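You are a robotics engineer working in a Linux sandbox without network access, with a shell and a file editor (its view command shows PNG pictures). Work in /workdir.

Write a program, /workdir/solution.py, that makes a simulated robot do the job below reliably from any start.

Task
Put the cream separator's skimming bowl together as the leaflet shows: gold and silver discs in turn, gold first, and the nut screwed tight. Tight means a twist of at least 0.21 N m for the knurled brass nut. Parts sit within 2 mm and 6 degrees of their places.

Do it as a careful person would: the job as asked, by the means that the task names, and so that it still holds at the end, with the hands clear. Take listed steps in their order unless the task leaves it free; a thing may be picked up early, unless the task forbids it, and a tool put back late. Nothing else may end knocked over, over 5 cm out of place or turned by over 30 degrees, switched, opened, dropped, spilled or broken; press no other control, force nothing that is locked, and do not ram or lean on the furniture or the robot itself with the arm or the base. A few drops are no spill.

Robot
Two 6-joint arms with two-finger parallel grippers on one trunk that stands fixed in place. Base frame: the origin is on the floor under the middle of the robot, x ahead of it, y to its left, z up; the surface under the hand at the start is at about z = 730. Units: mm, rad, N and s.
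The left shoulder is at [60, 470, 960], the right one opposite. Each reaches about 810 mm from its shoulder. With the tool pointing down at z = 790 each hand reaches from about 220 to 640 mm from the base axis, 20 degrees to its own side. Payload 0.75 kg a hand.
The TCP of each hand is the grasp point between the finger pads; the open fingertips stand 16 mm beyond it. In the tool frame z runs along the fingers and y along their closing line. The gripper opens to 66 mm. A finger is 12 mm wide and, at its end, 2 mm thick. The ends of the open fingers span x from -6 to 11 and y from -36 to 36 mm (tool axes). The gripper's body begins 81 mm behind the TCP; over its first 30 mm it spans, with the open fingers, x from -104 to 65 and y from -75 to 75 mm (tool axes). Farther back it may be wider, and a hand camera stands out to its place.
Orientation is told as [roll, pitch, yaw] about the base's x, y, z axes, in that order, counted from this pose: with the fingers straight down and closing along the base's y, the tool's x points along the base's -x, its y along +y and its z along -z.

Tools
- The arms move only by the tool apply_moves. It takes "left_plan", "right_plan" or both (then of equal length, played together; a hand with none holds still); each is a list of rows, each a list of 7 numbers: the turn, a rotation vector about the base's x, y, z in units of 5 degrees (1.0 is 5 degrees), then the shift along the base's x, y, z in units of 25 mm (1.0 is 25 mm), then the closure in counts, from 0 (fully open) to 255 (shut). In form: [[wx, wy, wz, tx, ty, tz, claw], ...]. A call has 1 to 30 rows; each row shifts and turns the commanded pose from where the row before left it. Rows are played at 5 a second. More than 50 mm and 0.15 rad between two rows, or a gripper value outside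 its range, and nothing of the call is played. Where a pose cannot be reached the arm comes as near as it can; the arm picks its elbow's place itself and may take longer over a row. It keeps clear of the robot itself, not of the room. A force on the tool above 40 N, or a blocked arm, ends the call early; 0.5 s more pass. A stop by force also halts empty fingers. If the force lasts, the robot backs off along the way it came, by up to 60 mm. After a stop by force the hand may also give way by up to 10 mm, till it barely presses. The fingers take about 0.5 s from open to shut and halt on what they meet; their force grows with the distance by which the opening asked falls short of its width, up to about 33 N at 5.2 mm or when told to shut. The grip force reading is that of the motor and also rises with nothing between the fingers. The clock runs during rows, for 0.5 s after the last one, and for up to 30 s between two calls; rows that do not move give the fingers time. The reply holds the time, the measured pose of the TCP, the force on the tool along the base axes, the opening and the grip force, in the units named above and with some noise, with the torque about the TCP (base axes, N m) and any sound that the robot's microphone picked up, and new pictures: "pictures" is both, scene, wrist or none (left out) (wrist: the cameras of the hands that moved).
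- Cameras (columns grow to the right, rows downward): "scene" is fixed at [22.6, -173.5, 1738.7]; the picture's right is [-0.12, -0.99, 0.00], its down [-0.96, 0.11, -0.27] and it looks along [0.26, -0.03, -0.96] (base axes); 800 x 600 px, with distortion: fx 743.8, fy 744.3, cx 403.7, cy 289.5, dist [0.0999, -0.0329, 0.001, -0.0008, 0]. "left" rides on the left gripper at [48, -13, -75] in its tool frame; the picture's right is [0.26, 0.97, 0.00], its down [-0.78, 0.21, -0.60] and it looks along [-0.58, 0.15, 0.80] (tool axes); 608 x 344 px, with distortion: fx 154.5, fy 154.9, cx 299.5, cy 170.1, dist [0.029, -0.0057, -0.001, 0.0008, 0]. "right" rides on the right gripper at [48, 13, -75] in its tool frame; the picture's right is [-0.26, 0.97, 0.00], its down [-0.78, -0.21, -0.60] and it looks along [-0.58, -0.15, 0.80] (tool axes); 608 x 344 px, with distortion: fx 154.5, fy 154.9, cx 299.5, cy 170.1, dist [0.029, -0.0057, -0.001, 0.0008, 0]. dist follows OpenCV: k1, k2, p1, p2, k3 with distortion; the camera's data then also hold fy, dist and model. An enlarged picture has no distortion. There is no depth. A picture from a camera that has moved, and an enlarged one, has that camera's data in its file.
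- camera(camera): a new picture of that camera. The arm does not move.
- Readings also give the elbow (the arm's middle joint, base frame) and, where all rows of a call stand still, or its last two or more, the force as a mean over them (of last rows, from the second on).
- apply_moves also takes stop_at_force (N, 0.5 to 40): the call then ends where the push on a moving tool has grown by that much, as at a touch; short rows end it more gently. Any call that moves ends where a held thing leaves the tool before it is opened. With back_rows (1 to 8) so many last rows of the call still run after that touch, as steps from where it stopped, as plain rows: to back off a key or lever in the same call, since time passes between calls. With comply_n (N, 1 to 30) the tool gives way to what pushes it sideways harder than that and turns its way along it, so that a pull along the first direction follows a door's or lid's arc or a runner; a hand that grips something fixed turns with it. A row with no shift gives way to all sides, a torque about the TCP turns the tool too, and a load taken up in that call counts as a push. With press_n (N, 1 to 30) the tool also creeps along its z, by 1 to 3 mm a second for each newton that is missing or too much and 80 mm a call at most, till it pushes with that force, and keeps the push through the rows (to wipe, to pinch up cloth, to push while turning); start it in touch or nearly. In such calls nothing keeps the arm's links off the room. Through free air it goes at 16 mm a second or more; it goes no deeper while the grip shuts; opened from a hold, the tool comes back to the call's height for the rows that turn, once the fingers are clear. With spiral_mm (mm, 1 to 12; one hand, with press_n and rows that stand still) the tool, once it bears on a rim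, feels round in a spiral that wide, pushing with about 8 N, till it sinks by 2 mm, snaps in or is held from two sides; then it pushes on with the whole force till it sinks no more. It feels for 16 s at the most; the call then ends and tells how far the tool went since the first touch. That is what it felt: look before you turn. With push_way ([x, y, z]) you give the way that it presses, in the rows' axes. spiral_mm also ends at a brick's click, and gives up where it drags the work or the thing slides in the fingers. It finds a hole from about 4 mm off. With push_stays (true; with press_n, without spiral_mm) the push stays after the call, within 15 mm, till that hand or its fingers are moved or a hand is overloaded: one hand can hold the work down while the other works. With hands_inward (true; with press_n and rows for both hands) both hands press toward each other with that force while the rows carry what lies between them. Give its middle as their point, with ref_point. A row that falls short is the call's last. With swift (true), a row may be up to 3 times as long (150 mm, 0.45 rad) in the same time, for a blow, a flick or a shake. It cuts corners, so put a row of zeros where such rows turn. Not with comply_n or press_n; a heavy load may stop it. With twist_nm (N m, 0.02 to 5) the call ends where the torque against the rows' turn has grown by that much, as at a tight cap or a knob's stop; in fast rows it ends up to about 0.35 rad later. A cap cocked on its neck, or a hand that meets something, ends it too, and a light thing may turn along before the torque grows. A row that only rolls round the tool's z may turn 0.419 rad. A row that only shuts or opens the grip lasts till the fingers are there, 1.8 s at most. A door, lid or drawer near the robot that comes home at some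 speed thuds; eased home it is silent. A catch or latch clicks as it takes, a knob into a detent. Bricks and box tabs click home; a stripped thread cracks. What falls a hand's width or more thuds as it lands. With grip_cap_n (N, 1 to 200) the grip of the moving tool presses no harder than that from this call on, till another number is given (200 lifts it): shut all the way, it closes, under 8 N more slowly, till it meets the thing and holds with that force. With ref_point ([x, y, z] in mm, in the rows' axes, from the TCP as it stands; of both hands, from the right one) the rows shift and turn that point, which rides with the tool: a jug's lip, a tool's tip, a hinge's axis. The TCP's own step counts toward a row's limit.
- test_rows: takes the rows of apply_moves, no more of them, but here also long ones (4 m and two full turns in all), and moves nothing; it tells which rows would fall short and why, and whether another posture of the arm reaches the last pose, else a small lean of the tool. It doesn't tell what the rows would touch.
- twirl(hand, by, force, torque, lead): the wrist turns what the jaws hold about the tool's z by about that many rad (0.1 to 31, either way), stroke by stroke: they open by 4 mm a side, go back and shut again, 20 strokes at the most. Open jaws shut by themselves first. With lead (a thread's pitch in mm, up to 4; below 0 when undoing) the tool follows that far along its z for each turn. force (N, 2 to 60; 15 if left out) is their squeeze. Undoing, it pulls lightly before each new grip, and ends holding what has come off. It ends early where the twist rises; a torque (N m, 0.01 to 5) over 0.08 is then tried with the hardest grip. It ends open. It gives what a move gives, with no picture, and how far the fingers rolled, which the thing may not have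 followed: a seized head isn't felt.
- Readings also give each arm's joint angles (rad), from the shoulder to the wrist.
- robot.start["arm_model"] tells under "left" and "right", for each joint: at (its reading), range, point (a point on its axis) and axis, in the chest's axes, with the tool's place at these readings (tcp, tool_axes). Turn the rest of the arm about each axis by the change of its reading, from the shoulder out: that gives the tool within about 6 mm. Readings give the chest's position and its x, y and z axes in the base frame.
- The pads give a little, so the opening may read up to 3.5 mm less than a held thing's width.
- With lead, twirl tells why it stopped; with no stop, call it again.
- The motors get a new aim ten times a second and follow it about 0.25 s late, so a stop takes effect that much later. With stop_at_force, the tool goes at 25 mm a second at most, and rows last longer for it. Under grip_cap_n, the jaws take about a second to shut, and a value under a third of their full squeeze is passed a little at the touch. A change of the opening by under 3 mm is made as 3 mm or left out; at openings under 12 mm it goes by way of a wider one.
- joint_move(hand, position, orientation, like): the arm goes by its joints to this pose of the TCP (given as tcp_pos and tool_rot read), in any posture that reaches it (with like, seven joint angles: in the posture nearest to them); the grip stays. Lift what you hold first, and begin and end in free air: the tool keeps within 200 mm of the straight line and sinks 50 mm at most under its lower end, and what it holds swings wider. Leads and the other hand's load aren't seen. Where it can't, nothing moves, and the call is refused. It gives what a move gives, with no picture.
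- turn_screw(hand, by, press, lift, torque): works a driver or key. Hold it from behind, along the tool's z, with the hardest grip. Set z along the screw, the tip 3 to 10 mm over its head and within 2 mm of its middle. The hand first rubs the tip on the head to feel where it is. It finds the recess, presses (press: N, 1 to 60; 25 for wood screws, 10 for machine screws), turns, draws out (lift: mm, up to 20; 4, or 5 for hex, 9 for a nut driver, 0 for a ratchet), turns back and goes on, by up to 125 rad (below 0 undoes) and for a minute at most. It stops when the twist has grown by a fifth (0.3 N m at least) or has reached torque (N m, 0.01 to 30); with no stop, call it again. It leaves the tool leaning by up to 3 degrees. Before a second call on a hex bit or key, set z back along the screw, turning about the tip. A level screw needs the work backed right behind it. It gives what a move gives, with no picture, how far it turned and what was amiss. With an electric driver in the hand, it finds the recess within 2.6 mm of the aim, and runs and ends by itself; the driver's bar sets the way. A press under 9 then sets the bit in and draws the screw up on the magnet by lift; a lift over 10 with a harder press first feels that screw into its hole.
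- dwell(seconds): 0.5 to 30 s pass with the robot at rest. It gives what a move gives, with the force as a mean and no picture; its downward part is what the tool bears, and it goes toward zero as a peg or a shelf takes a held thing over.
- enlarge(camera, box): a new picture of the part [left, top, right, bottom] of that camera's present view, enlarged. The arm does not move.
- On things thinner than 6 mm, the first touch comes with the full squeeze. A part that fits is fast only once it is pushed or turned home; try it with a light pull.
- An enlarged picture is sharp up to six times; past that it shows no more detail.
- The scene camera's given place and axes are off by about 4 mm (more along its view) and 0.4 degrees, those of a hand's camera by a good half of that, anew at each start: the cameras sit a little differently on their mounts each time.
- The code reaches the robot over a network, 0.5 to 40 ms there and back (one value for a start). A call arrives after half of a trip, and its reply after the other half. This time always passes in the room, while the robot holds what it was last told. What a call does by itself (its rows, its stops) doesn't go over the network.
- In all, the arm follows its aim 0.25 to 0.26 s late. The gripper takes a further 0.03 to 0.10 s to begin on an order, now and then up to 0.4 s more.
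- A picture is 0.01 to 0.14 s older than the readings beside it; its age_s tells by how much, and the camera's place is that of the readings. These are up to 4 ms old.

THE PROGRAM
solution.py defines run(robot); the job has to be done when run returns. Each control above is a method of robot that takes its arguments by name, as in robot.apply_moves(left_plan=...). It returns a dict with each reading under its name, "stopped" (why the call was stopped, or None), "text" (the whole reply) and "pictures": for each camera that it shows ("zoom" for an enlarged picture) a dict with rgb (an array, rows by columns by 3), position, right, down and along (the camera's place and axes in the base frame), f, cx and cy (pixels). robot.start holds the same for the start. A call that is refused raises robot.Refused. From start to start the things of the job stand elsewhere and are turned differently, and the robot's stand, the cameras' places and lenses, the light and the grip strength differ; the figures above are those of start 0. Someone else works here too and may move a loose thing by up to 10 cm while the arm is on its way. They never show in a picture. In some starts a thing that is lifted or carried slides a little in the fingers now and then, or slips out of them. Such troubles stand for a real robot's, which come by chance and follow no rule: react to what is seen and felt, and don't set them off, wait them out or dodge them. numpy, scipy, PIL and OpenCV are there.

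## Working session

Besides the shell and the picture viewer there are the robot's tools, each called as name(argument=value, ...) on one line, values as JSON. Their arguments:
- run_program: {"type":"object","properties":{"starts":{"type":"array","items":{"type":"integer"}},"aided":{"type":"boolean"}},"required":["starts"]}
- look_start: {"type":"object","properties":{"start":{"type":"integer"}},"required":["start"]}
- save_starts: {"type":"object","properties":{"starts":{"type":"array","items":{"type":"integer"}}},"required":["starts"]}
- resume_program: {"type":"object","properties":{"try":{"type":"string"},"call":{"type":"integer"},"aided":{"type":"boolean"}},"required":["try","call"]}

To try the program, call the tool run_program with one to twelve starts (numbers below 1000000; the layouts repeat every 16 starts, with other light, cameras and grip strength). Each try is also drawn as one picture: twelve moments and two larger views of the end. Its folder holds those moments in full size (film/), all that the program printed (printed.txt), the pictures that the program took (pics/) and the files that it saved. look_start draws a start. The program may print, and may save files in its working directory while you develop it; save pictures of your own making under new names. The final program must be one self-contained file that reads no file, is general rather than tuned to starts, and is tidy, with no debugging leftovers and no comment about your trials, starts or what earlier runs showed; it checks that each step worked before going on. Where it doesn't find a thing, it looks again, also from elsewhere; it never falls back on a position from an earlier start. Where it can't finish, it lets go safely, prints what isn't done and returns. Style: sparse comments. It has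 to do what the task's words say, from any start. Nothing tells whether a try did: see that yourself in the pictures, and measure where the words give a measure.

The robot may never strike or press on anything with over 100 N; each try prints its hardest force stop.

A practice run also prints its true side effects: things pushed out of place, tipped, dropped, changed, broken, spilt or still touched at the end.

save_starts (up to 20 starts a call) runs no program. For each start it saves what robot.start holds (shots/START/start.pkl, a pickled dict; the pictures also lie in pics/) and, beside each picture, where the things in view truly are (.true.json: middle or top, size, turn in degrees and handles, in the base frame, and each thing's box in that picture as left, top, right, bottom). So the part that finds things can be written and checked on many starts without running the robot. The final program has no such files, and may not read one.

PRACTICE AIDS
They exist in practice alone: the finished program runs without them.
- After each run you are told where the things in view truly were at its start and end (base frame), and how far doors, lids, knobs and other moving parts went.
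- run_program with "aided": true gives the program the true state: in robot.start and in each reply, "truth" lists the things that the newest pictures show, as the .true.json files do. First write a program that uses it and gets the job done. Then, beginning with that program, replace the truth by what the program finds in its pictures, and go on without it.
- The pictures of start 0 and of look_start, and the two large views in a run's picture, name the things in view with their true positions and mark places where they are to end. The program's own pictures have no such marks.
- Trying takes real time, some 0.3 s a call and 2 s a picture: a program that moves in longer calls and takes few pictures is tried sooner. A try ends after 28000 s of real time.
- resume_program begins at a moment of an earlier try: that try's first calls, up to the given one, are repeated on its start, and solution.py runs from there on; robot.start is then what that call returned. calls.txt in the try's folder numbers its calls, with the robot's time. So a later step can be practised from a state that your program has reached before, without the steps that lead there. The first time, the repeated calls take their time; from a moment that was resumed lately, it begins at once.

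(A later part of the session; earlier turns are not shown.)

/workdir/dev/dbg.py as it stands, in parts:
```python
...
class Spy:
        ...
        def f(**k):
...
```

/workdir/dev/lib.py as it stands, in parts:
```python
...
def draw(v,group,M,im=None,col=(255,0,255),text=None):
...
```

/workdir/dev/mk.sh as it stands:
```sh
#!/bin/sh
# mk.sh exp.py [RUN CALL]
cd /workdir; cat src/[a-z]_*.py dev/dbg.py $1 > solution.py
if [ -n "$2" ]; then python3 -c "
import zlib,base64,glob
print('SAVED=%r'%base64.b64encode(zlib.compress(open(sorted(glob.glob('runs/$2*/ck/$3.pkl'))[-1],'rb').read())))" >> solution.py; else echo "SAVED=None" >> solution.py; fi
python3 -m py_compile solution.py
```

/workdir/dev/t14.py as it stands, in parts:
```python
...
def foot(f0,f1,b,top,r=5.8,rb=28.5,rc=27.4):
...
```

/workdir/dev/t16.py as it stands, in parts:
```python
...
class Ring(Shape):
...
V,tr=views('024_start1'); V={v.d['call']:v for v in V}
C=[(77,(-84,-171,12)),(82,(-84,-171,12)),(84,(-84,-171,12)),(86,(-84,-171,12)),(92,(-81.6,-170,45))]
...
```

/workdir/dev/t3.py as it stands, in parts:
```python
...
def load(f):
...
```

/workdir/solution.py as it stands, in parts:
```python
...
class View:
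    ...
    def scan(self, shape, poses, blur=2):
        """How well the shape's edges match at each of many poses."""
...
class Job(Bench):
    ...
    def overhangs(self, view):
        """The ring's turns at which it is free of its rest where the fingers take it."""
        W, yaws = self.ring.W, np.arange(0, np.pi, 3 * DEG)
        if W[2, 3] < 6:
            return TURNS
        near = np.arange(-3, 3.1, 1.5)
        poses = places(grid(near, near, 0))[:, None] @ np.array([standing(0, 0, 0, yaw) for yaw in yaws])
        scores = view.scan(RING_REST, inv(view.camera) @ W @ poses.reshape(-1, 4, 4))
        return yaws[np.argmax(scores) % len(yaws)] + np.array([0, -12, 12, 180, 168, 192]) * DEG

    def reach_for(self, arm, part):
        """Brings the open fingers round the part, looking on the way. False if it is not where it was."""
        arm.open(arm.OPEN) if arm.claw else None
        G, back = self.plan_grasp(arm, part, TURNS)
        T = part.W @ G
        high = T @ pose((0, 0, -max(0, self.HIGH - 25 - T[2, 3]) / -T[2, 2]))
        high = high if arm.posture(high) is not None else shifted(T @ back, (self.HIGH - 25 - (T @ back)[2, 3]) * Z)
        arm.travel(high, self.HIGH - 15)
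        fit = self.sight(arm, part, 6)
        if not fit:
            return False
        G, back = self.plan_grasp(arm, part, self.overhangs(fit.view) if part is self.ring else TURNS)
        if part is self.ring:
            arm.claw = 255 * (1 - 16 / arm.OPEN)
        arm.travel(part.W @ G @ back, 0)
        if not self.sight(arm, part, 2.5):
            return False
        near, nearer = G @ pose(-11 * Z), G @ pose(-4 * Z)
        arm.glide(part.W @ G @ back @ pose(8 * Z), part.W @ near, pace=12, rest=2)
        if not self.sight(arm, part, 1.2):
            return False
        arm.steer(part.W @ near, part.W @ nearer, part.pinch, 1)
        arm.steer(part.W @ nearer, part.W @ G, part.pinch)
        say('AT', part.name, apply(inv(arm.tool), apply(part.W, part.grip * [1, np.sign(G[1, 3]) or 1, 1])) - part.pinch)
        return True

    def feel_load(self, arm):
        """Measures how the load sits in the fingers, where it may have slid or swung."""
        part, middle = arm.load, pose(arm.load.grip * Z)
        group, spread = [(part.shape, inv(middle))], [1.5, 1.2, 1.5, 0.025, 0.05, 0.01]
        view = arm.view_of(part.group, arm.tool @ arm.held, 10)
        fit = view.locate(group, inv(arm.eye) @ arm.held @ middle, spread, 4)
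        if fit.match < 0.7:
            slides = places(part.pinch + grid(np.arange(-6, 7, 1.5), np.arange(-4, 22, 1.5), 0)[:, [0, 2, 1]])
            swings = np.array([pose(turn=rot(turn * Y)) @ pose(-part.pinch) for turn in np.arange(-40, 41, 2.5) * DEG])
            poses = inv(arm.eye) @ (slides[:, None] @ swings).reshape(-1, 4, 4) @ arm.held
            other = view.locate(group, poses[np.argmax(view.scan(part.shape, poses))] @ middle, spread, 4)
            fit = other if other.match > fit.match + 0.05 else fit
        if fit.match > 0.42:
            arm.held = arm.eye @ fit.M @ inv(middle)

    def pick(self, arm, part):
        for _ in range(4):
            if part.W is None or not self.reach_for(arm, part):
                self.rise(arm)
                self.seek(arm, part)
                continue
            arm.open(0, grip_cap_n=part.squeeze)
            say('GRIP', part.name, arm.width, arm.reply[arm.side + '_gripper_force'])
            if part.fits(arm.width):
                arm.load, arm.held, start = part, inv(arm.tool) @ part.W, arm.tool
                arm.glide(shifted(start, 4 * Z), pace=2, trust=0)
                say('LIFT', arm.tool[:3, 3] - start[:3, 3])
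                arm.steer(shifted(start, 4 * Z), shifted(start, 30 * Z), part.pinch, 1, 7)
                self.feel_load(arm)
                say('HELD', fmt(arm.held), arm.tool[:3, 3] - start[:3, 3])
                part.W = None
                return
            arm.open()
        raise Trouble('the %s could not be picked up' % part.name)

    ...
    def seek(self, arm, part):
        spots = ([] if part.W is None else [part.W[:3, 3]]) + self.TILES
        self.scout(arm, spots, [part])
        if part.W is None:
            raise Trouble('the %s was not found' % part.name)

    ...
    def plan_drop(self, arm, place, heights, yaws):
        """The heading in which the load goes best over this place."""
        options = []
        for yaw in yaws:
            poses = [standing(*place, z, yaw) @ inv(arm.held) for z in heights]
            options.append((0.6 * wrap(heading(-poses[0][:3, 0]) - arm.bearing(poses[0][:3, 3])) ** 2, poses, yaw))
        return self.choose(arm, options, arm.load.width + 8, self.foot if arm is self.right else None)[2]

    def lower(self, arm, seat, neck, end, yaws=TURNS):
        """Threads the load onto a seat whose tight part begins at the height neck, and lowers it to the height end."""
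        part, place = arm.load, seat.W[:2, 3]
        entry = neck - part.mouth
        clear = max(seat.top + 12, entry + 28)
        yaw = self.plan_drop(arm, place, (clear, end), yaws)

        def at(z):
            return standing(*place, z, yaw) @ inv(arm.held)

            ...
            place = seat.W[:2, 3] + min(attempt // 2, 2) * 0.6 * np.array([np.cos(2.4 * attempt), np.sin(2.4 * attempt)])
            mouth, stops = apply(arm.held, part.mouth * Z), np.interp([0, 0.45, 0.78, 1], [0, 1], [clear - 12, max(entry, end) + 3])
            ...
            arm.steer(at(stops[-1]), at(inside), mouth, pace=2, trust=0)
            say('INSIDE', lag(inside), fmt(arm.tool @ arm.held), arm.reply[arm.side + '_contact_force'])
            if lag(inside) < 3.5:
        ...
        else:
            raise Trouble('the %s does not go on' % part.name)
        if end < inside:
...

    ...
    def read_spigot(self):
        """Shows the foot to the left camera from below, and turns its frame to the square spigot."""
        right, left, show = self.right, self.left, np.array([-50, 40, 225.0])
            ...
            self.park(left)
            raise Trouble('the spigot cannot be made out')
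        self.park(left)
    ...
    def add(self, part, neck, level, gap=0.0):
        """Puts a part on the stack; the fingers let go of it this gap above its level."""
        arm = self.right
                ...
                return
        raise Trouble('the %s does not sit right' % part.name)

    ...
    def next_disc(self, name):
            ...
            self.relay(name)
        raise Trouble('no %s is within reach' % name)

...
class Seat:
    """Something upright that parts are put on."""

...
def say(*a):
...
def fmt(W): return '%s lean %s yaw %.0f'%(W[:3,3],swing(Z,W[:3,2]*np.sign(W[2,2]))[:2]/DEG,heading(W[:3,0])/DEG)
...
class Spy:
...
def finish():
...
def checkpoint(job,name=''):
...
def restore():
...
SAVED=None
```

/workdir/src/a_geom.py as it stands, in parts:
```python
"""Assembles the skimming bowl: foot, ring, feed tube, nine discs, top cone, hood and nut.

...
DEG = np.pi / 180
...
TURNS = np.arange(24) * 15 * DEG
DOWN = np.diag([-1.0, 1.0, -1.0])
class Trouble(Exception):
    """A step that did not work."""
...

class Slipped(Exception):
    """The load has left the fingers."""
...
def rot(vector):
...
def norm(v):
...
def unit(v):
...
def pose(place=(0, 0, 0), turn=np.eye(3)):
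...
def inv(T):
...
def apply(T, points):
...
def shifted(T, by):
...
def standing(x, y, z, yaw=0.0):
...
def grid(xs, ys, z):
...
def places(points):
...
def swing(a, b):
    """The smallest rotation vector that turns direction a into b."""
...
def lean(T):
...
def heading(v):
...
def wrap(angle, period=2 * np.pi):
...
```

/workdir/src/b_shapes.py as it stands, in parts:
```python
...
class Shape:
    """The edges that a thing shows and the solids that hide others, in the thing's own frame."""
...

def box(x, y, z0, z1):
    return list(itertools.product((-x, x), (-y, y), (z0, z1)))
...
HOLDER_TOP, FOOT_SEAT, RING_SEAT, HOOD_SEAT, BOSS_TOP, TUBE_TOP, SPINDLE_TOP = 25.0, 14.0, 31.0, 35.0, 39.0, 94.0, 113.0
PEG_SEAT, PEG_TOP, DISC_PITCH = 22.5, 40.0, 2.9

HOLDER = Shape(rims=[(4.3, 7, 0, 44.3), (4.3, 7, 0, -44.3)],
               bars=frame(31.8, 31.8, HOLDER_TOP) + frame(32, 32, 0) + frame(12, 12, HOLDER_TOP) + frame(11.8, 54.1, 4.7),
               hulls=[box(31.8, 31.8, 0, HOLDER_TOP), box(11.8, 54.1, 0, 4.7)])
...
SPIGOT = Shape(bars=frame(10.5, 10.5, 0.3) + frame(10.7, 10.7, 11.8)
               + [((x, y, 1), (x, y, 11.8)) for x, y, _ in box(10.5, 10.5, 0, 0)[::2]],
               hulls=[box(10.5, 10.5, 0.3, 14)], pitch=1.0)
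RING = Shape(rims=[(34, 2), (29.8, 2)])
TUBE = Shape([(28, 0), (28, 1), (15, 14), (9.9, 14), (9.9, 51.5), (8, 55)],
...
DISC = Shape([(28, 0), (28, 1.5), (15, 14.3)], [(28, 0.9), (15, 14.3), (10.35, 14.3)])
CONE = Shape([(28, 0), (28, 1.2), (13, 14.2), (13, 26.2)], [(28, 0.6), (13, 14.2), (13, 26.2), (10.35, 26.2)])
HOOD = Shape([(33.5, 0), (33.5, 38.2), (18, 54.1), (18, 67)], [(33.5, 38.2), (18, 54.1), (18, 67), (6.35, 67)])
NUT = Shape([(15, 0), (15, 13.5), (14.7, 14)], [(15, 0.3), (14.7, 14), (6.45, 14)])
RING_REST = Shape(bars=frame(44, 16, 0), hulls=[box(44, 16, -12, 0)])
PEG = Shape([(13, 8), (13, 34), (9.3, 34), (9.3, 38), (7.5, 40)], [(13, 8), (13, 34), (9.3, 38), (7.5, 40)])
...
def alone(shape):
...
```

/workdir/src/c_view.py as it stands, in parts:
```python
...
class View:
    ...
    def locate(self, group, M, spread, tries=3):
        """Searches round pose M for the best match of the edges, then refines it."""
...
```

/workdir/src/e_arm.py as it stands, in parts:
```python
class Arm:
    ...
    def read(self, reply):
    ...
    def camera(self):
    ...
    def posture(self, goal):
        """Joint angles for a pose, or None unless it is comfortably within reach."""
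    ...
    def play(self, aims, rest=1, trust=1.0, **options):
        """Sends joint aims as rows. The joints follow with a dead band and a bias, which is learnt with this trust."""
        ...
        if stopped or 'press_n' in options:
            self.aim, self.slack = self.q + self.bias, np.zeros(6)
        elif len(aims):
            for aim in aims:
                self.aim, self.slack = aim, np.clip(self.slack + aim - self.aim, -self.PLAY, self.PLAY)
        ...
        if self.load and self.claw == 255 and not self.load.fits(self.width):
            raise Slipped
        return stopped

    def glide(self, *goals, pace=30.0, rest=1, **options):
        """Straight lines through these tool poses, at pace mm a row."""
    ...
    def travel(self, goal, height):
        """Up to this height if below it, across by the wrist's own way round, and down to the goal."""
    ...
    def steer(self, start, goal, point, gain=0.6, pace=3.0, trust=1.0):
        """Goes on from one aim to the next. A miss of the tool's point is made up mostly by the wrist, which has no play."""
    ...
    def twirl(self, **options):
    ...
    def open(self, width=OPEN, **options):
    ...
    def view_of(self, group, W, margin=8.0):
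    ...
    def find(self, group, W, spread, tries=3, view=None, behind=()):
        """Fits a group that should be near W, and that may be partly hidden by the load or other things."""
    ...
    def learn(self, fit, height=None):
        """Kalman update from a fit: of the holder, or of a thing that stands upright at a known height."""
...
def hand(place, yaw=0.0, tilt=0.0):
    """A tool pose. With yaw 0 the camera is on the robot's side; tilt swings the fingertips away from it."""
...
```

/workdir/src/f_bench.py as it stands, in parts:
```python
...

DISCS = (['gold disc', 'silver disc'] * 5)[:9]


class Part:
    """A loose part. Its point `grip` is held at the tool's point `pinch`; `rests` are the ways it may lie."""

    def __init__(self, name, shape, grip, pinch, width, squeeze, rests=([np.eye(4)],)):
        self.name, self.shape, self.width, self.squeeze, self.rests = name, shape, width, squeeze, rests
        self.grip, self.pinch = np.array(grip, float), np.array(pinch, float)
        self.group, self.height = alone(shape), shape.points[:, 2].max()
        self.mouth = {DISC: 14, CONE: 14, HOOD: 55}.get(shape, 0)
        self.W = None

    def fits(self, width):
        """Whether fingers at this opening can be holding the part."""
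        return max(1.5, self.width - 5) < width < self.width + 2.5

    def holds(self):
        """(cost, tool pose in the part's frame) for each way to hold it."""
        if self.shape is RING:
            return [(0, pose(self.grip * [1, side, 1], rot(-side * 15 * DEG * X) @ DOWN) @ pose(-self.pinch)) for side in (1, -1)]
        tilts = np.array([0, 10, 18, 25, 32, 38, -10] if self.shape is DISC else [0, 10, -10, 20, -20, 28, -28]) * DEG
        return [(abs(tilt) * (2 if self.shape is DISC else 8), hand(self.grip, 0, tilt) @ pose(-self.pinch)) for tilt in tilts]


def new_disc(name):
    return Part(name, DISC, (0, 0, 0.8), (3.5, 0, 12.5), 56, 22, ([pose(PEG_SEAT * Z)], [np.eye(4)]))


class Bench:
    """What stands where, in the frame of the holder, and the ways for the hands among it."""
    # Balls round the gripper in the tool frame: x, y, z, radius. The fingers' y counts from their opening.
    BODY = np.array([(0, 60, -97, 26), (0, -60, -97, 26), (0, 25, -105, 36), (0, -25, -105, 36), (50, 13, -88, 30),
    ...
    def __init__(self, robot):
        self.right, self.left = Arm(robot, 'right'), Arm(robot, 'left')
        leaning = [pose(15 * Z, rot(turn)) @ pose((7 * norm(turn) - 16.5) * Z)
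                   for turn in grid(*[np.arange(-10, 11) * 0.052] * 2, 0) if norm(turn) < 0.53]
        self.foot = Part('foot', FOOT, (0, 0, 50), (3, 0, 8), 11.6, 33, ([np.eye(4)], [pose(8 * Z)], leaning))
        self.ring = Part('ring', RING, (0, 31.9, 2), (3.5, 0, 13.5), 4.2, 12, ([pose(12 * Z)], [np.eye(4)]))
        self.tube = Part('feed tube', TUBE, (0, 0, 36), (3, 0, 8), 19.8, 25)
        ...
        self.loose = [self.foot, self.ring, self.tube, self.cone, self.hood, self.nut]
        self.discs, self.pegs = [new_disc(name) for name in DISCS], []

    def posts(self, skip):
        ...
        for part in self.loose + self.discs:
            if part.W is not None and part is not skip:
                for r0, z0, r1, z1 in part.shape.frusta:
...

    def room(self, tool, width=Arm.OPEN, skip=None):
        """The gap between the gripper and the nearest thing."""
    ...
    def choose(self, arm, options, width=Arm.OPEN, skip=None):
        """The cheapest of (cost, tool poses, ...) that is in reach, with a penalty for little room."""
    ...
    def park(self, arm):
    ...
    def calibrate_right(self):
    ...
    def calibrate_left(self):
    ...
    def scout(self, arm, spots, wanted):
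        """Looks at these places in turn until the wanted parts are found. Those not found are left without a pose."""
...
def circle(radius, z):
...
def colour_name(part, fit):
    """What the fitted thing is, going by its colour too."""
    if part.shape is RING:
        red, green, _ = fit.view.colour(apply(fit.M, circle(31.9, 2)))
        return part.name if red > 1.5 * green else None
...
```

```bash
cd /workdir; cat >> dev/t16.py <<'E'
print()
ims=[]
for c,p in C[3:]:
    s=Ring(0.6); v=V[c]; f=v.locate(alone(s),inv(v.camera)@pose(p),[1.5,1.5,2,.05,.05,.001],8); print(f.match,(v.camera@f.M)[:3,2:].T); ims.append(draw(v,alone(s),f.M,col=(255,255,0)))
cv2.imwrite('dev/m0.png',np.hstack(ims))
E
python3 dev/t16.py | tail -5
```

```text
0.8043989459972816 [[   0.     -0.01    1.  ]
 [ -84.84 -170.52   11.01]]
0.8145666423101174 [[  -0.07    0.      1.  ]
 [ -82.98 -169.81   44.54]]
```

View /workdir/dev/m0.png

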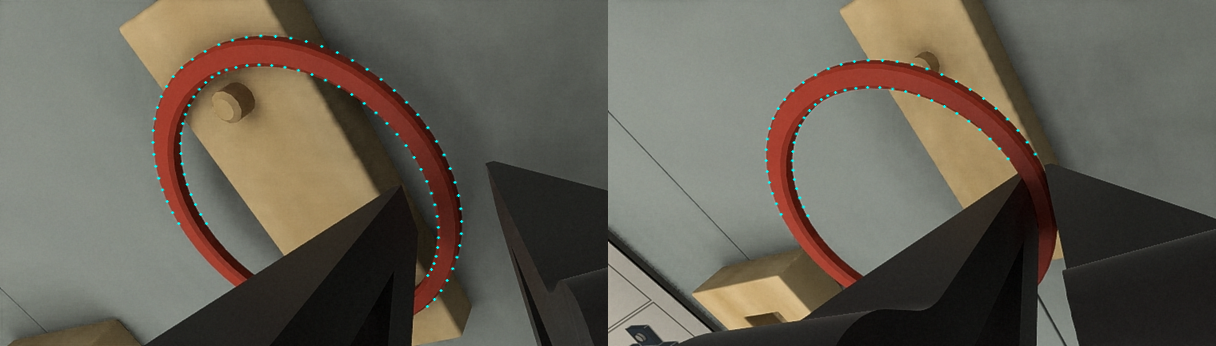

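```bash
cd /workdir; python3 - <<'E'
def sub(f,a,b,n=1):
    s=open(f).read(); assert a in s,(f,a); open(f,'w').write(s.replace(a,b) if n==0 else s.replace(a,b,n))
sub('src/b_shapes.py','''def box(x, y, z0, z1):''','''class Hoop(Shape):
    """A ring with a rounded square section, of which only the outline is used."""

    def __init__(self, radius, half, corner):
        super().__init__(rims=[(radius, half)])
        self.flat, self.corner = half - corner, corner

    def edges(self, eye):
        across, out = unit(np.cross(self.ways, eye - self.points)), np.cross(self.ways, Z)
        side = np.tanh(8 * (across * out).sum(1))[:, None] * out + np.tanh(8 * across[:, 2:]) * Z
        side = self.corner * across + self.flat * side
        return np.vstack([self.points + side, self.points - side]), np.vstack([self.ways, self.ways])


def box(x, y, z0, z1):''')
sub('src/b_shapes.py','RING = Shape(rims=[(34, 2), (29.8, 2)])','RING = Hoop(31.65, 2.05, 0.6)')
sub('src/b_shapes.py','PEG_SEAT, PEG_TOP, DISC_PITCH = 22.5, 40.0, 2.9','NUT_START, NUT_SEAT, PEG_SEAT, PEG_TOP, DISC_PITCH = 109.5, 102.0, 22.5, 40.0, 2.9')
s=open('src/f_bench.py').read()
i=s.index('class Part:'); j=s.index('class Bench:')
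s=s[:i]+'''class Part:
    """A loose part. Its point `grip` is held at the tool's point `pinch`; `rests` are the ways it may lie."""

    def __init__(self, name, shape, grip=(0, 0, 0), pinch=(0, 0, 0), width=0.0, squeeze=0.0, rests=([np.eye(4)],)):
        self.name, self.shape, self.width, self.squeeze, self.rests = name, shape, width, squeeze, rests
        self.grip, self.pinch = np.array(grip, float), np.array(pinch, float)
        self.group, self.height = alone(shape), shape.points[:, 2].max()
        self.mouth = {DISC: 14, CONE: 14, HOOD: 55}.get(shape, 0)
        self.W = self.origin = None

    def fits(self, width):
        """Whether fingers at this opening can be holding the part."""
        return max(1.5, self.width - 5) < width < self.width + 2.5

    def holds(self, least=0.0):
        """(cost, tool pose in the part's frame) for each way to hold it; a disc with at least this tilt."""
        if self.shape is RING:
            return [(0, pose(self.grip * [1, side, 1], rot(-side * 15 * DEG * X) @ DOWN) @ pose(-self.pinch)) for side in (1, -1)]
        tilts = DISC_TILTS[DISC_TILTS >= least] if self.shape is DISC else np.array([0, 10, -10, 20, -20, 28, -28]) * DEG
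        return [(abs(tilt) * (2 if self.shape is DISC else 8), hand(self.grip, 0, tilt) @ pose(-self.pinch)) for tilt in tilts]


def tipped(pivot, height, rise=0.0, pitch=0.052):
    """Poses of a thing that leans any way by up to 30 degrees, with its point `pivot` at about this height."""
    turns = grid(*[np.arange(-0.52, 0.53, pitch)] * 2, 0)
    return [pose((height + rise * norm(turn)) * Z, rot(turn)) @ pose(-pivot * Z) for turn in turns if norm(turn) < 0.53]


'''+s[j:]
s=s.replace("DISCS = (['gold disc', 'silver disc'] * 5)[:9]\n","DISCS = (['gold disc', 'silver disc'] * 5)[:9]\nDISC_TILTS = np.array([0, 10, 18, 25, 32, 38]) * DEG\n")
i=s.index("        leaning = [pose(15"); j=s.index("        self.foot = ")
s=s[:i]+s[j:]
s=s.replace("[pose(8 * Z)], leaning))","[pose(8 * Z)], tipped(15, 14, 7)))")
s=s.replace("        self.discs, self.pegs = [new_disc(name) for name in DISCS], []","""        rests = [pose(PEG_SEAT * Z)], [np.eye(4)], tipped(14, 37, 4)
        self.discs, self.pegs = [Part(name, DISC, (0, 0, 0.8), (3.5, 0, 12.5), 56, 22, rests) for name in DISCS], []""")
s=s.replace("(0, 31.9, 2)","(0, 31.7, 2)").replace("circle(31.9, 2)","circle(31.7, 3)")
open('src/f_bench.py','w').write(s)
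E
cat > src/g_job.py <<'E'


# ---------------------------------------------------------------- handling

class Seat:
    """Something upright that parts are put on."""

    def __init__(self, group, W, top):
        self.group, self.W, self.top = group, W, top

    def look(self, arm):
        fit = arm.find(self.group, self.W, [1.5, 1.5, 1.0, 0.005, 0.005, 0.005], 3)
        if fit.match > 0.45 and fit.count > 40:
            self.W = shifted(self.W, (fit.W[:3, 3] - self.W[:3, 3]) * [1, 1, 0])


class Hands(Bench):
    """Taking parts up and putting them down."""
    TILES = [(100, -60), (-110, -60), (-110, -310), (100, -310), (0, -190), (0, -420), (200, -330), (-190, -190), (-60, 70)]
    BOARD = [(-40, 200), (-40, 110), (-40, 290), (-120, 200), (40, 200), (-40, 380)]
    CARRY = 80.0

    def rise(self, arm):
        arm.glide(shifted(arm.tool, max(0, self.HIGH - 15 - arm.tool[2, 3]) * Z))

    def seek(self, arm, part):
        """Looks for a part round where it last was, then all over the bench."""
        spots = [] if part.W is None else [part.W[:3, 3]]
        self.scout(arm, spots + (self.BOARD if arm is self.left else self.TILES), [part])
        if part.W is None:
            raise Trouble('the %s was not found' % part.name)

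    def sight(self, arm, part, spread):
        """Looks at a resting part from where the hand is. It keeps its heading, and is level unless it clearly leans."""
        tip = 0.03 if lean(part.W) > 4 * DEG else 0.015
        fit = arm.find(part.group, part.W, [spread, spread, spread if part is self.ring else min(spread, 2.5), tip, tip, 0.01], 4)
        if fit.match < 0.5 or colour_name(part, fit) != part.name:
            return None
        turn = rot(swing(part.W[:3, 2], fit.W[:3, 2] if lean(fit.W) > 4 * DEG else Z)) @ part.W[:3, :3]
        part.W = pose(apply(fit.W, part.grip * Z) - turn @ (part.grip * Z), turn)
        return fit

    # ---- taking up

    def plan_grasp(self, arm, part, yaws, least):
        """Chooses how to take the part; turns its frame to suit and gives the tool's pose in it and the way back."""
        options, back = [], pose((0, 0, part.grip[2] - part.height - 25))
        for yaw, (cost, G) in itertools.product(yaws, part.holds(least)):
            W = part.W @ standing(0, 0, 0, yaw)
            T = W @ G
            cost += 0.6 * wrap(heading(-T[:3, 0]) - arm.bearing(T[:3, 3])) ** 2
            options.append((cost, [T, T @ back, shifted(T, 70 * Z)], W, G))
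        skip = [part] + ([self.foot] if norm(part.W[:2, 3]) < 20 else [])
        _, _, part.W, G = self.choose(arm, options, 16 if part is self.ring else arm.OPEN, skip)
        return G, back

    def overhangs(self, view):
        """The ring's turns at which it is free of its rest where the fingers take it."""
        W, yaws = self.ring.W, np.arange(0, np.pi, 3 * DEG)
        if not 6 < W[2, 3] < 18:
            return TURNS
        near = np.arange(-3, 3.1, 1.5)
        poses = places(grid(near, near, 0))[:, None] @ np.array([standing(0, 0, 0, yaw) for yaw in yaws])
        scores = view.scan(RING_REST, inv(view.camera) @ W @ poses.reshape(-1, 4, 4))
        return yaws[np.argmax(scores) % len(yaws)] + np.array([0, -12, 12, 180, 168, 192]) * DEG

    def reach_for(self, arm, part, least):
        """Brings the open fingers round the part, looking on the way. False if it is not where it was."""
        G, back = self.plan_grasp(arm, part, TURNS, least)
        T, height = part.W @ G, max(self.HIGH - 25, (part.W @ G @ back)[2, 3])
        high = T @ pose((0, 0, (height - T[2, 3]) / T[2, 2]))
        arm.claw = 0.0
        arm.travel(high if arm.posture(high) is not None else shifted(T @ back, (height - (T @ back)[2, 3]) * Z), self.HIGH - 15)
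        fit = self.sight(arm, part, 6)
        if not fit:
            return False
        G, back = self.plan_grasp(arm, part, self.overhangs(fit.view) if part is self.ring else TURNS, least)
        if part is self.ring:
            arm.claw = 255 * (1 - 16 / arm.OPEN)
        arm.travel(part.W @ G @ back, 0)
        if not self.sight(arm, part, 2.5):
            return False
        near, nearer = G @ pose(-11 * Z), G @ pose(-4 * Z)
        arm.glide(part.W @ G @ back @ pose(8 * Z), part.W @ near, pace=12, rest=2)
        if not self.sight(arm, part, 1.2):
            return False
        arm.steer(part.W @ near, part.W @ nearer, part.pinch, 1)
        arm.steer(part.W @ nearer, part.W @ G, part.pinch)
        say('AT', part.name, apply(inv(arm.tool), apply(part.W @ G, part.pinch)) - part.pinch)
        return True

    def feel_load(self, arm):
        """Measures how the load sits in the fingers, where it may have slid or swung."""
        part = arm.load
        pinch, spread = pose(part.pinch), [1.5, 1.0, 1.5, 0.07 if part is self.ring else 0.025, 0.05, 0.015]
        sits = inv(pinch) @ arm.held
        view = arm.view_of(part.group, arm.tool @ arm.held, 10)
        fit = view.locate([(part.shape, sits)], inv(arm.eye) @ pinch, spread, 4)
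        if fit.match < 0.7:
            slides = places(grid(np.arange(-6, 7, 1.5), np.arange(-4, 22, 1.5), 0)[:, [0, 2, 1]])
            swings = np.array([pose(turn=rot(turn * Y)) for turn in np.arange(-40, 41, 2.5) * DEG])
            poses = inv(arm.eye) @ pinch @ (slides[:, None] @ swings).reshape(-1, 4, 4)
            other = view.locate([(part.shape, sits)], poses[np.argmax(view.scan(part.shape, poses @ sits))], spread, 4)
            fit = other if other.match > fit.match + 0.05 else fit
        if fit.match > 0.42:
            arm.held = arm.eye @ fit.M @ sits

    def pick(self, arm, part, least=0.0):
        for _ in range(4):
            if part.W is None or not self.reach_for(arm, part, least):
                self.rise(arm)
                self.seek(arm, part)
                continue
            arm.open(0, grip_cap_n=part.squeeze)
            say('GRIP', part.name, arm.width, arm.reply[arm.side + '_gripper_force'])
            if part.fits(arm.width):
                arm.load, arm.held, start = part, inv(arm.tool) @ part.W, arm.tool
                part.origin, part.W = part.W, None
                arm.glide(shifted(start, 4 * Z), pace=2, trust=0)
                arm.steer(shifted(start, 4 * Z), shifted(start, 30 * Z), part.pinch, 1, 7)
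                self.feel_load(arm)
                say('HELD', fmt(arm.held), arm.tool[:3, 3] - start[:3, 3])
                return
            say('NOTE', 'empty grip', part.name, arm.width)
            arm.open()
            self.rise(arm)
        raise Trouble('the %s could not be picked up' % part.name)

    # ---- putting down

    def plan_drop(self, arm, place, heights, yaws):
        """The heading in which the load goes best over this place."""
        options = []
        for yaw in yaws:
            poses = [standing(*place, z, yaw) @ inv(arm.held) for z in heights]
            options.append((0.6 * wrap(heading(-poses[0][:3, 0]) - arm.bearing(poses[0][:3, 3])) ** 2, poses, yaw))
        return self.choose(arm, options, arm.load.width + 8, [self.foot])[2]

    def lower(self, arm, seat, neck, end, yaws=TURNS):
        """Threads the load onto a seat whose tight part begins at the height neck, and lowers it to the height end."""
        part, place = arm.load, seat.W[:2, 3]
        entry = neck - part.mouth
        clear, inside = max(seat.top + 12, entry + 28), max(end, entry - 6)
        stops = np.interp([0, 0.45, 0.78, 1], [0, 1], [clear - 12, max(entry, end) + 3])
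        yaw = self.plan_drop(arm, place, (clear, end), yaws)

        def at(z):
            return standing(*place, z, yaw) @ inv(arm.held)

        arm.travel(at(clear), at(max(clear, self.CARRY))[2, 3])
        for attempt in range(7):
            self.feel_load(arm)
            seat.look(arm)
            place = seat.W[:2, 3] + min(attempt // 2, 2) * 0.6 * np.array([np.cos(2.4 * attempt), np.sin(2.4 * attempt)])
            mouth = apply(arm.held, part.mouth * Z)
            arm.glide(at(clear), at(stops[0]), pace=4)
            for high, low, gain in zip(stops, stops[1:], (1, 0.8, 0.6)):
                arm.steer(at(high), at(low), mouth, gain, 5)
            say('HOVER', part.name, fmt(arm.tool @ arm.held), place)
            arm.steer(at(stops[-1]), at(inside), mouth, pace=2, trust=0)
            say('INSIDE', (arm.tool @ arm.held)[2, 3] - inside, part.name, fmt(arm.tool @ arm.held), arm.reply[arm.side + '_contact_force'])
            if (arm.tool @ arm.held)[2, 3] < inside + 3.5 or end > entry:
                break
            arm.glide(at(clear), pace=5, trust=0)
        else:
            raise Trouble('the %s does not go on' % part.name)
        if end < inside:
            arm.steer(at(inside), at(end), mouth, 0.5, 5, trust=0)
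        say('END', (arm.tool @ arm.held)[2, 3] - end, part.name, fmt(arm.tool @ arm.held), arm.reply[arm.side + '_contact_force'])

    def let_go(self, arm):
        part, arm.load = arm.load, None
        part.W = arm.tool @ arm.held
        arm.open(min(arm.OPEN, part.width + 12))
        arm.glide(arm.tool @ pose(-20 * Z), pace=7, rest=0, trust=0)
        arm.claw = 0.0
        self.rise(arm)

    def put_back(self, arm):
        """Sets the load down where it came from."""
        origin = arm.load.origin
        goal = origin @ inv(arm.held)
        arm.travel(shifted(goal, 30 * Z), max(arm.tool[2, 3], goal[2, 3] + self.CARRY))
        arm.glide(shifted(goal, 12 * Z), pace=5)
        arm.steer(shifted(goal, 12 * Z), shifted(goal, 5 * Z), arm.load.pinch, 1)
        arm.steer(shifted(goal, 5 * Z), goal, arm.load.pinch, trust=0)
        self.let_go(arm)

    def free_hand(self, arm):
        """After a mishap: empties the hand and lifts it clear."""
        try:
            if arm.load and arm.load.fits(arm.width):
                return self.put_back(arm)
        except Slipped:
            pass
        if arm.load:
            arm.load.W, arm.load = arm.tool @ arm.held, None
        arm.open()
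        self.rise(arm)
E
cat > src/h_job.py <<'E'


# ---------------------------------------------------------------- the job

class Job(Hands):
    TIGHT = 0.35

    def __init__(self, robot):
        super().__init__(robot)
        self.stack = Seat(alone(HOLDER), np.eye(4), HOLDER_TOP)

    def survey(self):
        self.park(self.left)
        self.calibrate_right()
        self.scout(self.right, self.TILES, self.loose)
        self.park(self.right)
        self.calibrate_left()
        self.find_discs()

    def find_discs(self):
        self.park(self.right)
        self.scout(self.left, self.BOARD, self.discs)
        self.park(self.left)
        missing = [disc for disc in self.discs if disc.W is None]
        if missing:
            self.scout(self.right, self.TILES, missing)

    def read_spigot(self):
        """Shows the foot to the left camera from below, and turns its frame to the square spigot."""
        right, left, show = self.right, self.left, np.array([-50, 40, 225.0])
        yaw = self.plan_drop(right, show[:2], [show[2]], TURNS)
        right.travel(standing(*show, yaw) @ inv(right.held), show[2])
        bearing = left.bearing(show)
        T = hand((0, 0, 0), bearing, 38 * DEG)
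        left.travel(shifted(T, show - rot(bearing * Z) @ (210, 0, 68) - T[:3, :3] @ left.eye[:3, 3]), self.HIGH)
        turns, scores = np.arange(0, 90) * DEG, 0
        for more in 0, 30, -30, 15, -15:
            right.glide(standing(*show, yaw + more * DEG) @ inv(right.held), rest=2)
            W = right.tool @ right.held
            view = left.view(apply(W, np.vstack([circle(36, 0), circle(36, 30)])), 8)
            fit = left.find(self.foot.group, W, [4, 4, 4, 0.03, 0.03, 0.001], 6, view, [(SPIGOT, W)])
            if fit.match > 0.45:
                scores = scores + view.scan(SPIGOT, fit.M @ np.array([standing(0, 0, 0, turn) for turn in turns]), 2)
                best = turns[np.argmax(scores)]
                rival = scores[np.abs(wrap(turns - best, np.pi / 2)) > 9 * DEG].max()
                say('SPIGOT', best / DEG, scores.max(), rival)
                if more and scores.max() - rival > 0.4:
                    self.park(left)
                    right.held = right.held @ standing(0, 0, 0, best)
                    return
        raise Trouble('the spigot cannot be made out')

    # ---- the stack

    def seated(self, part, level):
        """Looks whether the part sits on the stack at this level, and if so counts it in. Else it notes where it hangs."""
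        arm, stack = self.right, self.stack
        W = standing(*stack.W[:2, 3], level)
        below = [(shape, stack.W @ T) for shape, T in stack.group if shape is not HOLDER]
        view = arm.view(np.vstack([HOLDER.points, apply(W, part.shape.points), [(0, 0, SPINDLE_TOP + 15)]]), 3)
        base = arm.find(alone(HOLDER), np.eye(4), arm.spread(), 2, view, below + [(part.shape, W)])
        if base.match > 0.55:
            arm.learn(base)
        view.camera = arm.camera
        fit = arm.find(part.group, W, [1.2, 1.2, 2.5, 0.03, 0.03, 0.01], 4, view, below[:1])
        say('SEATED', part.name, level, fit.match, fmt(fit.W))
        near = norm(fit.W[:2, 3] - W[:2, 3]) < 3 and abs(fit.W[2, 3] - level - 1) < (2.2 if part.shape is DISC else 3.5)
        if not (near and fit.match > 0.55 and lean(fit.W) < 4 * DEG and colour_name(part, fit) == part.name):
            part.W = self.hanging(part, level, view)
            say('NOTE', 'not seated', part.name, fit.match, fmt(fit.W), part.W is not None and fmt(part.W))
            return False
        part.W = None
        if part is self.foot:
            stack = self.stack = Seat([], standing(*fit.W[:2, 3], 0), SPINDLE_TOP)
            part.W = shifted(stack.W, level * Z)
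        stack.group = stack.group + [(part.shape, pose(level * Z))]
        return True

    def hanging(self, part, level, view):
        """The pose of a part that is caught askew or too high on the stack, or None."""
        arm, near = self.right, np.arange(-3, 4) * (3.0 if part is self.ring else 1.5)
        heights = np.arange(level, level + 16 if part in (self.foot, self.ring) else SPINDLE_TOP + 3, 2.0)
        spots = places(np.vstack([grid(near, near, z) for z in heights]) + self.stack.W[:3, 3])
        poses = (spots[:, None] @ np.array(tipped(part.mouth, part.mouth, 0, 0.104))).reshape(-1, 4, 4)
        W = poses[np.argmax(view.scan(part.shape, inv(view.camera) @ poses, 3))]
        fit = arm.find(part.group, W, [1.5, 1.5, 2, 0.05, 0.05, 0.01], 6, view)
        return fit.W if fit.match > 0.5 and colour_name(part, fit) == part.name else None

    def persist(self, action):
        """Tries an action several times, with the hands freed in between."""
        for _ in range(5):
            try:
                return action()
            except Trouble as trouble:
                say('NOTE', type(trouble).__name__, trouble, *[fmt(a.tool @ a.held) for a in (self.left, self.right) if a.load])
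                last = trouble
                self.free_hand(self.left)
                self.free_hand(self.right)
                self.park(self.left)
        raise last

    def add(self, part, neck, level, gap=0.0):
        """Puts a part on the stack; the fingers let go of it this gap above its level."""
        arm = self.right
        try:
            self.pick(arm, part)
            if part is self.foot:
                self.read_spigot()
            self.lower(arm, self.stack, neck, level + gap, TURNS[::6] if part is self.foot else TURNS)
            self.let_go(arm)
        except Slipped:
            if norm((arm.tool @ arm.held)[:2, 3]) > 20:
                raise
            say('NOTE', 'slipped over the stack', part.name, fmt(arm.tool @ arm.held))
            self.free_hand(arm)
        if not self.seated(part, level):
            raise Trouble('the %s does not sit right' % part.name)

    # ---- the discs

    def effort(self, arm, W):
        """How far the hand has to tilt to hold a disc over the peg at W; infinite if that is too far."""
        for tilt in DISC_TILTS[:4 if arm is self.right else 6] if W is not None else []:
            T = hand((*W[:2, 3], PEG_SEAT + 12), arm.bearing(W[:3, 3]), tilt)
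            if arm.posture(T) is not None and arm.posture(shifted(T, 70 * Z)) is not None:
                return tilt
        return np.inf

    def both_efforts(self, thing):
        return self.effort(self.left, thing.W) + self.effort(self.right, thing.W)

    def pass_on(self, disc):
        """The left hand moves a disc to a free peg that both hands reach. False if there is none."""
        arm = self.left
        for _ in range(2):
            peg = min(self.pegs, key=self.both_efforts, default=None)
            if peg is None or self.both_efforts(peg) == np.inf:
                return False
            tilt = max(self.effort(arm, peg.W), self.effort(arm, disc.W))
            arm.travel(hand((*peg.W[:2, 3], PEG_SEAT + 82), arm.bearing(peg.W[:3, 3]), tilt), self.HIGH - 15)
            if self.sight(arm, peg, 5):
                break
            say('NOTE', 'peg not seen')
            self.scout(arm, self.BOARD, self.pegs)
        else:
            return False
        self.pick(arm, disc, tilt)
        floor = peg.W[2, 3]
        self.lower(arm, Seat(peg.group, peg.W, floor + PEG_TOP), floor + PEG_TOP, floor + PEG_SEAT + 0.5)
        self.let_go(arm)
        self.pegs.remove(peg)
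        self.note_peg(disc.origin)
        disc.W = shifted(peg.W, PEG_SEAT * Z)
        return True

    def note_peg(self, W):
        """Keeps the peg in mind that a disc at W has left."""
        if abs(W[2, 3] - PEG_SEAT) < 8 and norm(W[:2, 3]) > 40:
            self.pegs.append(Part('peg', PEG))
            self.pegs[-1].W = standing(*W[:2, 3], 0)

    def next_disc(self, name):
        """A disc of this kind within the right hand's reach, best one that frees a peg for both hands."""
        for attempt in range(3):
            far = [disc for disc in self.discs if self.effort(self.right, disc.W) == np.inf]
            near = [disc for disc in self.discs if disc.name == name and disc not in far]
            if near:
                return min(near, key=self.both_efforts)
            far = [disc for disc in far if self.effort(self.left, disc.W) < np.inf]
            if attempt or all(disc.name != name for disc in far):
                self.find_discs()
                far = [disc for disc in self.discs if self.effort(self.right, disc.W) == np.inf > self.effort(self.left, disc.W)]
            self.park(self.right)
            for disc in sorted(far, key=lambda disc: disc.name != name):
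                if not self.pass_on(disc):
                    break
            self.park(self.left)
        raise Trouble('no %s is within reach' % name)

    def add_disc(self, name, level):
        hung = [disc for disc in self.discs if disc.W is not None and norm(disc.W[:2, 3]) < 20]
        disc = hung[0] if hung else self.next_disc(name)
        W = disc.W
        self.add(disc, TUBE_TOP, level, 4)
        self.note_peg(W)
        self.discs.remove(disc)

    # ---- the nut

    def nut_level(self):
        """How high the nut stands on the spindle, or None if it is not seen there."""
        arm, place = self.right, self.stack.W[:2, 3]
        poses = np.array([standing(*place, z) for z in np.arange(NUT_SEAT - 3, SPINDLE_TOP + 4, 0.5)])
        view = arm.view(np.vstack([apply(W, NUT.points) for W in poses[[0, -1]]]), 4)
        W = poses[np.argmax(view.scan(NUT, inv(view.camera) @ poses))]
        fit = arm.find(self.nut.group, W, [0.8, 0.8, 1.5, 0.02, 0.02, 0.01], 4, view)
        say('TW level', fit.match, fmt(fit.W))
        if fit.match > 0.42 and norm(fit.W[:2, 3] - place) < 3:
            self.nut.W = standing(*fit.W[:3, 3])
            return fit.W[2, 3]
        return None

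    def turn_nut(self, by):
        """Centres the open fingers on the nut and twirls it. True if the twist rose to the tight mark."""
        arm, nut = self.right, self.nut
        goal = hand(apply(nut.W, nut.grip), heading(-arm.tool[:3, 0])) @ pose(-nut.pinch)
        arm.glide(goal, pace=5)
        for _ in range(5):
            miss = apply(goal, nut.pinch) - apply(arm.tool, nut.pinch)
            if norm(miss[:2]) < 0.8 and abs(miss[2]) < 1.2:
                break
            arm.steer(goal, goal, nut.pinch, 0.9)
        say('TW from', fmt(arm.tool))
        reply = arm.twirl(by=by, force=nut.squeeze, torque=self.TIGHT, lead=1.5 * np.sign(by))
        say('TW to', fmt(arm.tool), arm.width)
        return 'torque' in (reply['stopped'] or '')

    def screw_nut(self):
        arm, nut = self.right, self.nut
        if nut.W is None or norm(nut.W[:2, 3]) > 20:
            self.pick(arm, nut)
            self.lower(arm, self.stack, SPINDLE_TOP, NUT_START - 2)
            nut.W, arm.load = arm.tool @ arm.held, None
            arm.twirl(by=4, force=nut.squeeze, torque=self.TIGHT, lead=1.5)
        else:
            arm.travel(hand((*nut.W[:2, 3], self.HIGH - 15), arm.bearing(nut.W[:3, 3])), self.HIGH - 15)
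        firm = 0
        for _ in range(10):
            level = self.nut_level()
            if level is None:
                nut.W = None
                raise Trouble('the nut is not on the spindle')
            if firm and level > NUT_SEAT + 2.5:
                self.turn_nut(-5)
                self.free_hand(arm) if arm.width < nut.width + 2 else None
                firm = 0
            elif firm == 2:
                return
            else:
                firm = firm + 1 if self.turn_nut(2 if firm else 14) else 0
        raise Trouble('the nut does not get tight')

    def steps(self):
        """The leaflet's steps in their order: (name, action)."""
        steps = [('foot', lambda: self.add(self.foot, HOLDER_TOP, FOOT_SEAT)),
                 ('ring', lambda: self.add(self.ring, BOSS_TOP, RING_SEAT, 10)),
                 ('feed tube', lambda: self.add(self.tube, SPINDLE_TOP, BOSS_TOP))]
        for k, name in enumerate(DISCS):
            level = BOSS_TOP + (k + 1) * DISC_PITCH
            steps.append(('%s %d' % (name, k // 2 + 1), lambda name=name, level=level: self.add_disc(name, level)))
        return steps + [('top cone', lambda: self.add(self.cone, TUBE_TOP, BOSS_TOP + 10 * DISC_PITCH)),
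                        ('hood', lambda: self.add(self.hood, SPINDLE_TOP, HOOD_SEAT)),
                        ('nut', self.screw_nut)]
E
python3 - <<'E'
def sub(f,a,b,n=1):
    s=open(f).read(); assert a in s,(f,a); open(f,'w').write(s.replace(a,b) if n==0 else s.replace(a,b,n))
sub('src/f_bench.py','if part.W is not None and part is not skip:','if part.W is not None and part not in skip:')
sub('src/f_bench.py','skip=None','skip=()',0)
sub('src/a_geom.py','class Slipped(Exception)','class Slipped(Trouble)')
sub('src/e_arm.py','            raise Slipped\n',"            raise Slipped('the %s slips out of the fingers' % self.load.name)\n")
sub('src/e_arm.py','''        self.aim, self.slack = self.q + self.bias, np.zeros(6)
        return self.reply''','''        self.aim, self.slack = self.q + self.bias, np.zeros(6)
        self.claw = float(np.clip(255 * (1 - self.width / self.OPEN), 0, 255))
        return self.reply''')
E
cat > dev/x4.py <<'E'
def run(robot):
    robot=Spy(robot)
    try:
        if SAVED: b=restore()
        else: b=Job(robot); b.done=0; b.survey(); checkpoint(b)
        for name,action in b.steps()[b.done:STOP]:
            say('STEP',name); b.persist(action); b.done+=1; checkpoint(b,name)
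        extra(b)
        b.free_hand(b.right); b.park(b.right); print('done')
    except Trouble as e: say('TROUBLE',e); print(e)
    except Exception: traceback.print_exc()
    finish()
STOP=99
def extra(b):
    a=b.right; b.nut_level(); a.open(0,grip_cap_n=200); np.set_printoptions(precision=3); q=a.q[5]; out=[]
    for k in range(10):
        a.play([a.aim+[0,0,0,0,0,0.025]],3); out.append('%.3f:%.2f'%(a.q[5]-q,a.reply['right_moment'][2]))
        if abs(a.reply['right_moment'][2])>0.5: break
    say('TW measure',*out); a.open()
E
dev/mk.sh dev/x4.py; python3 -m pyflakes solution.py 2>/dev/null | head
```

```text
(no output)
```

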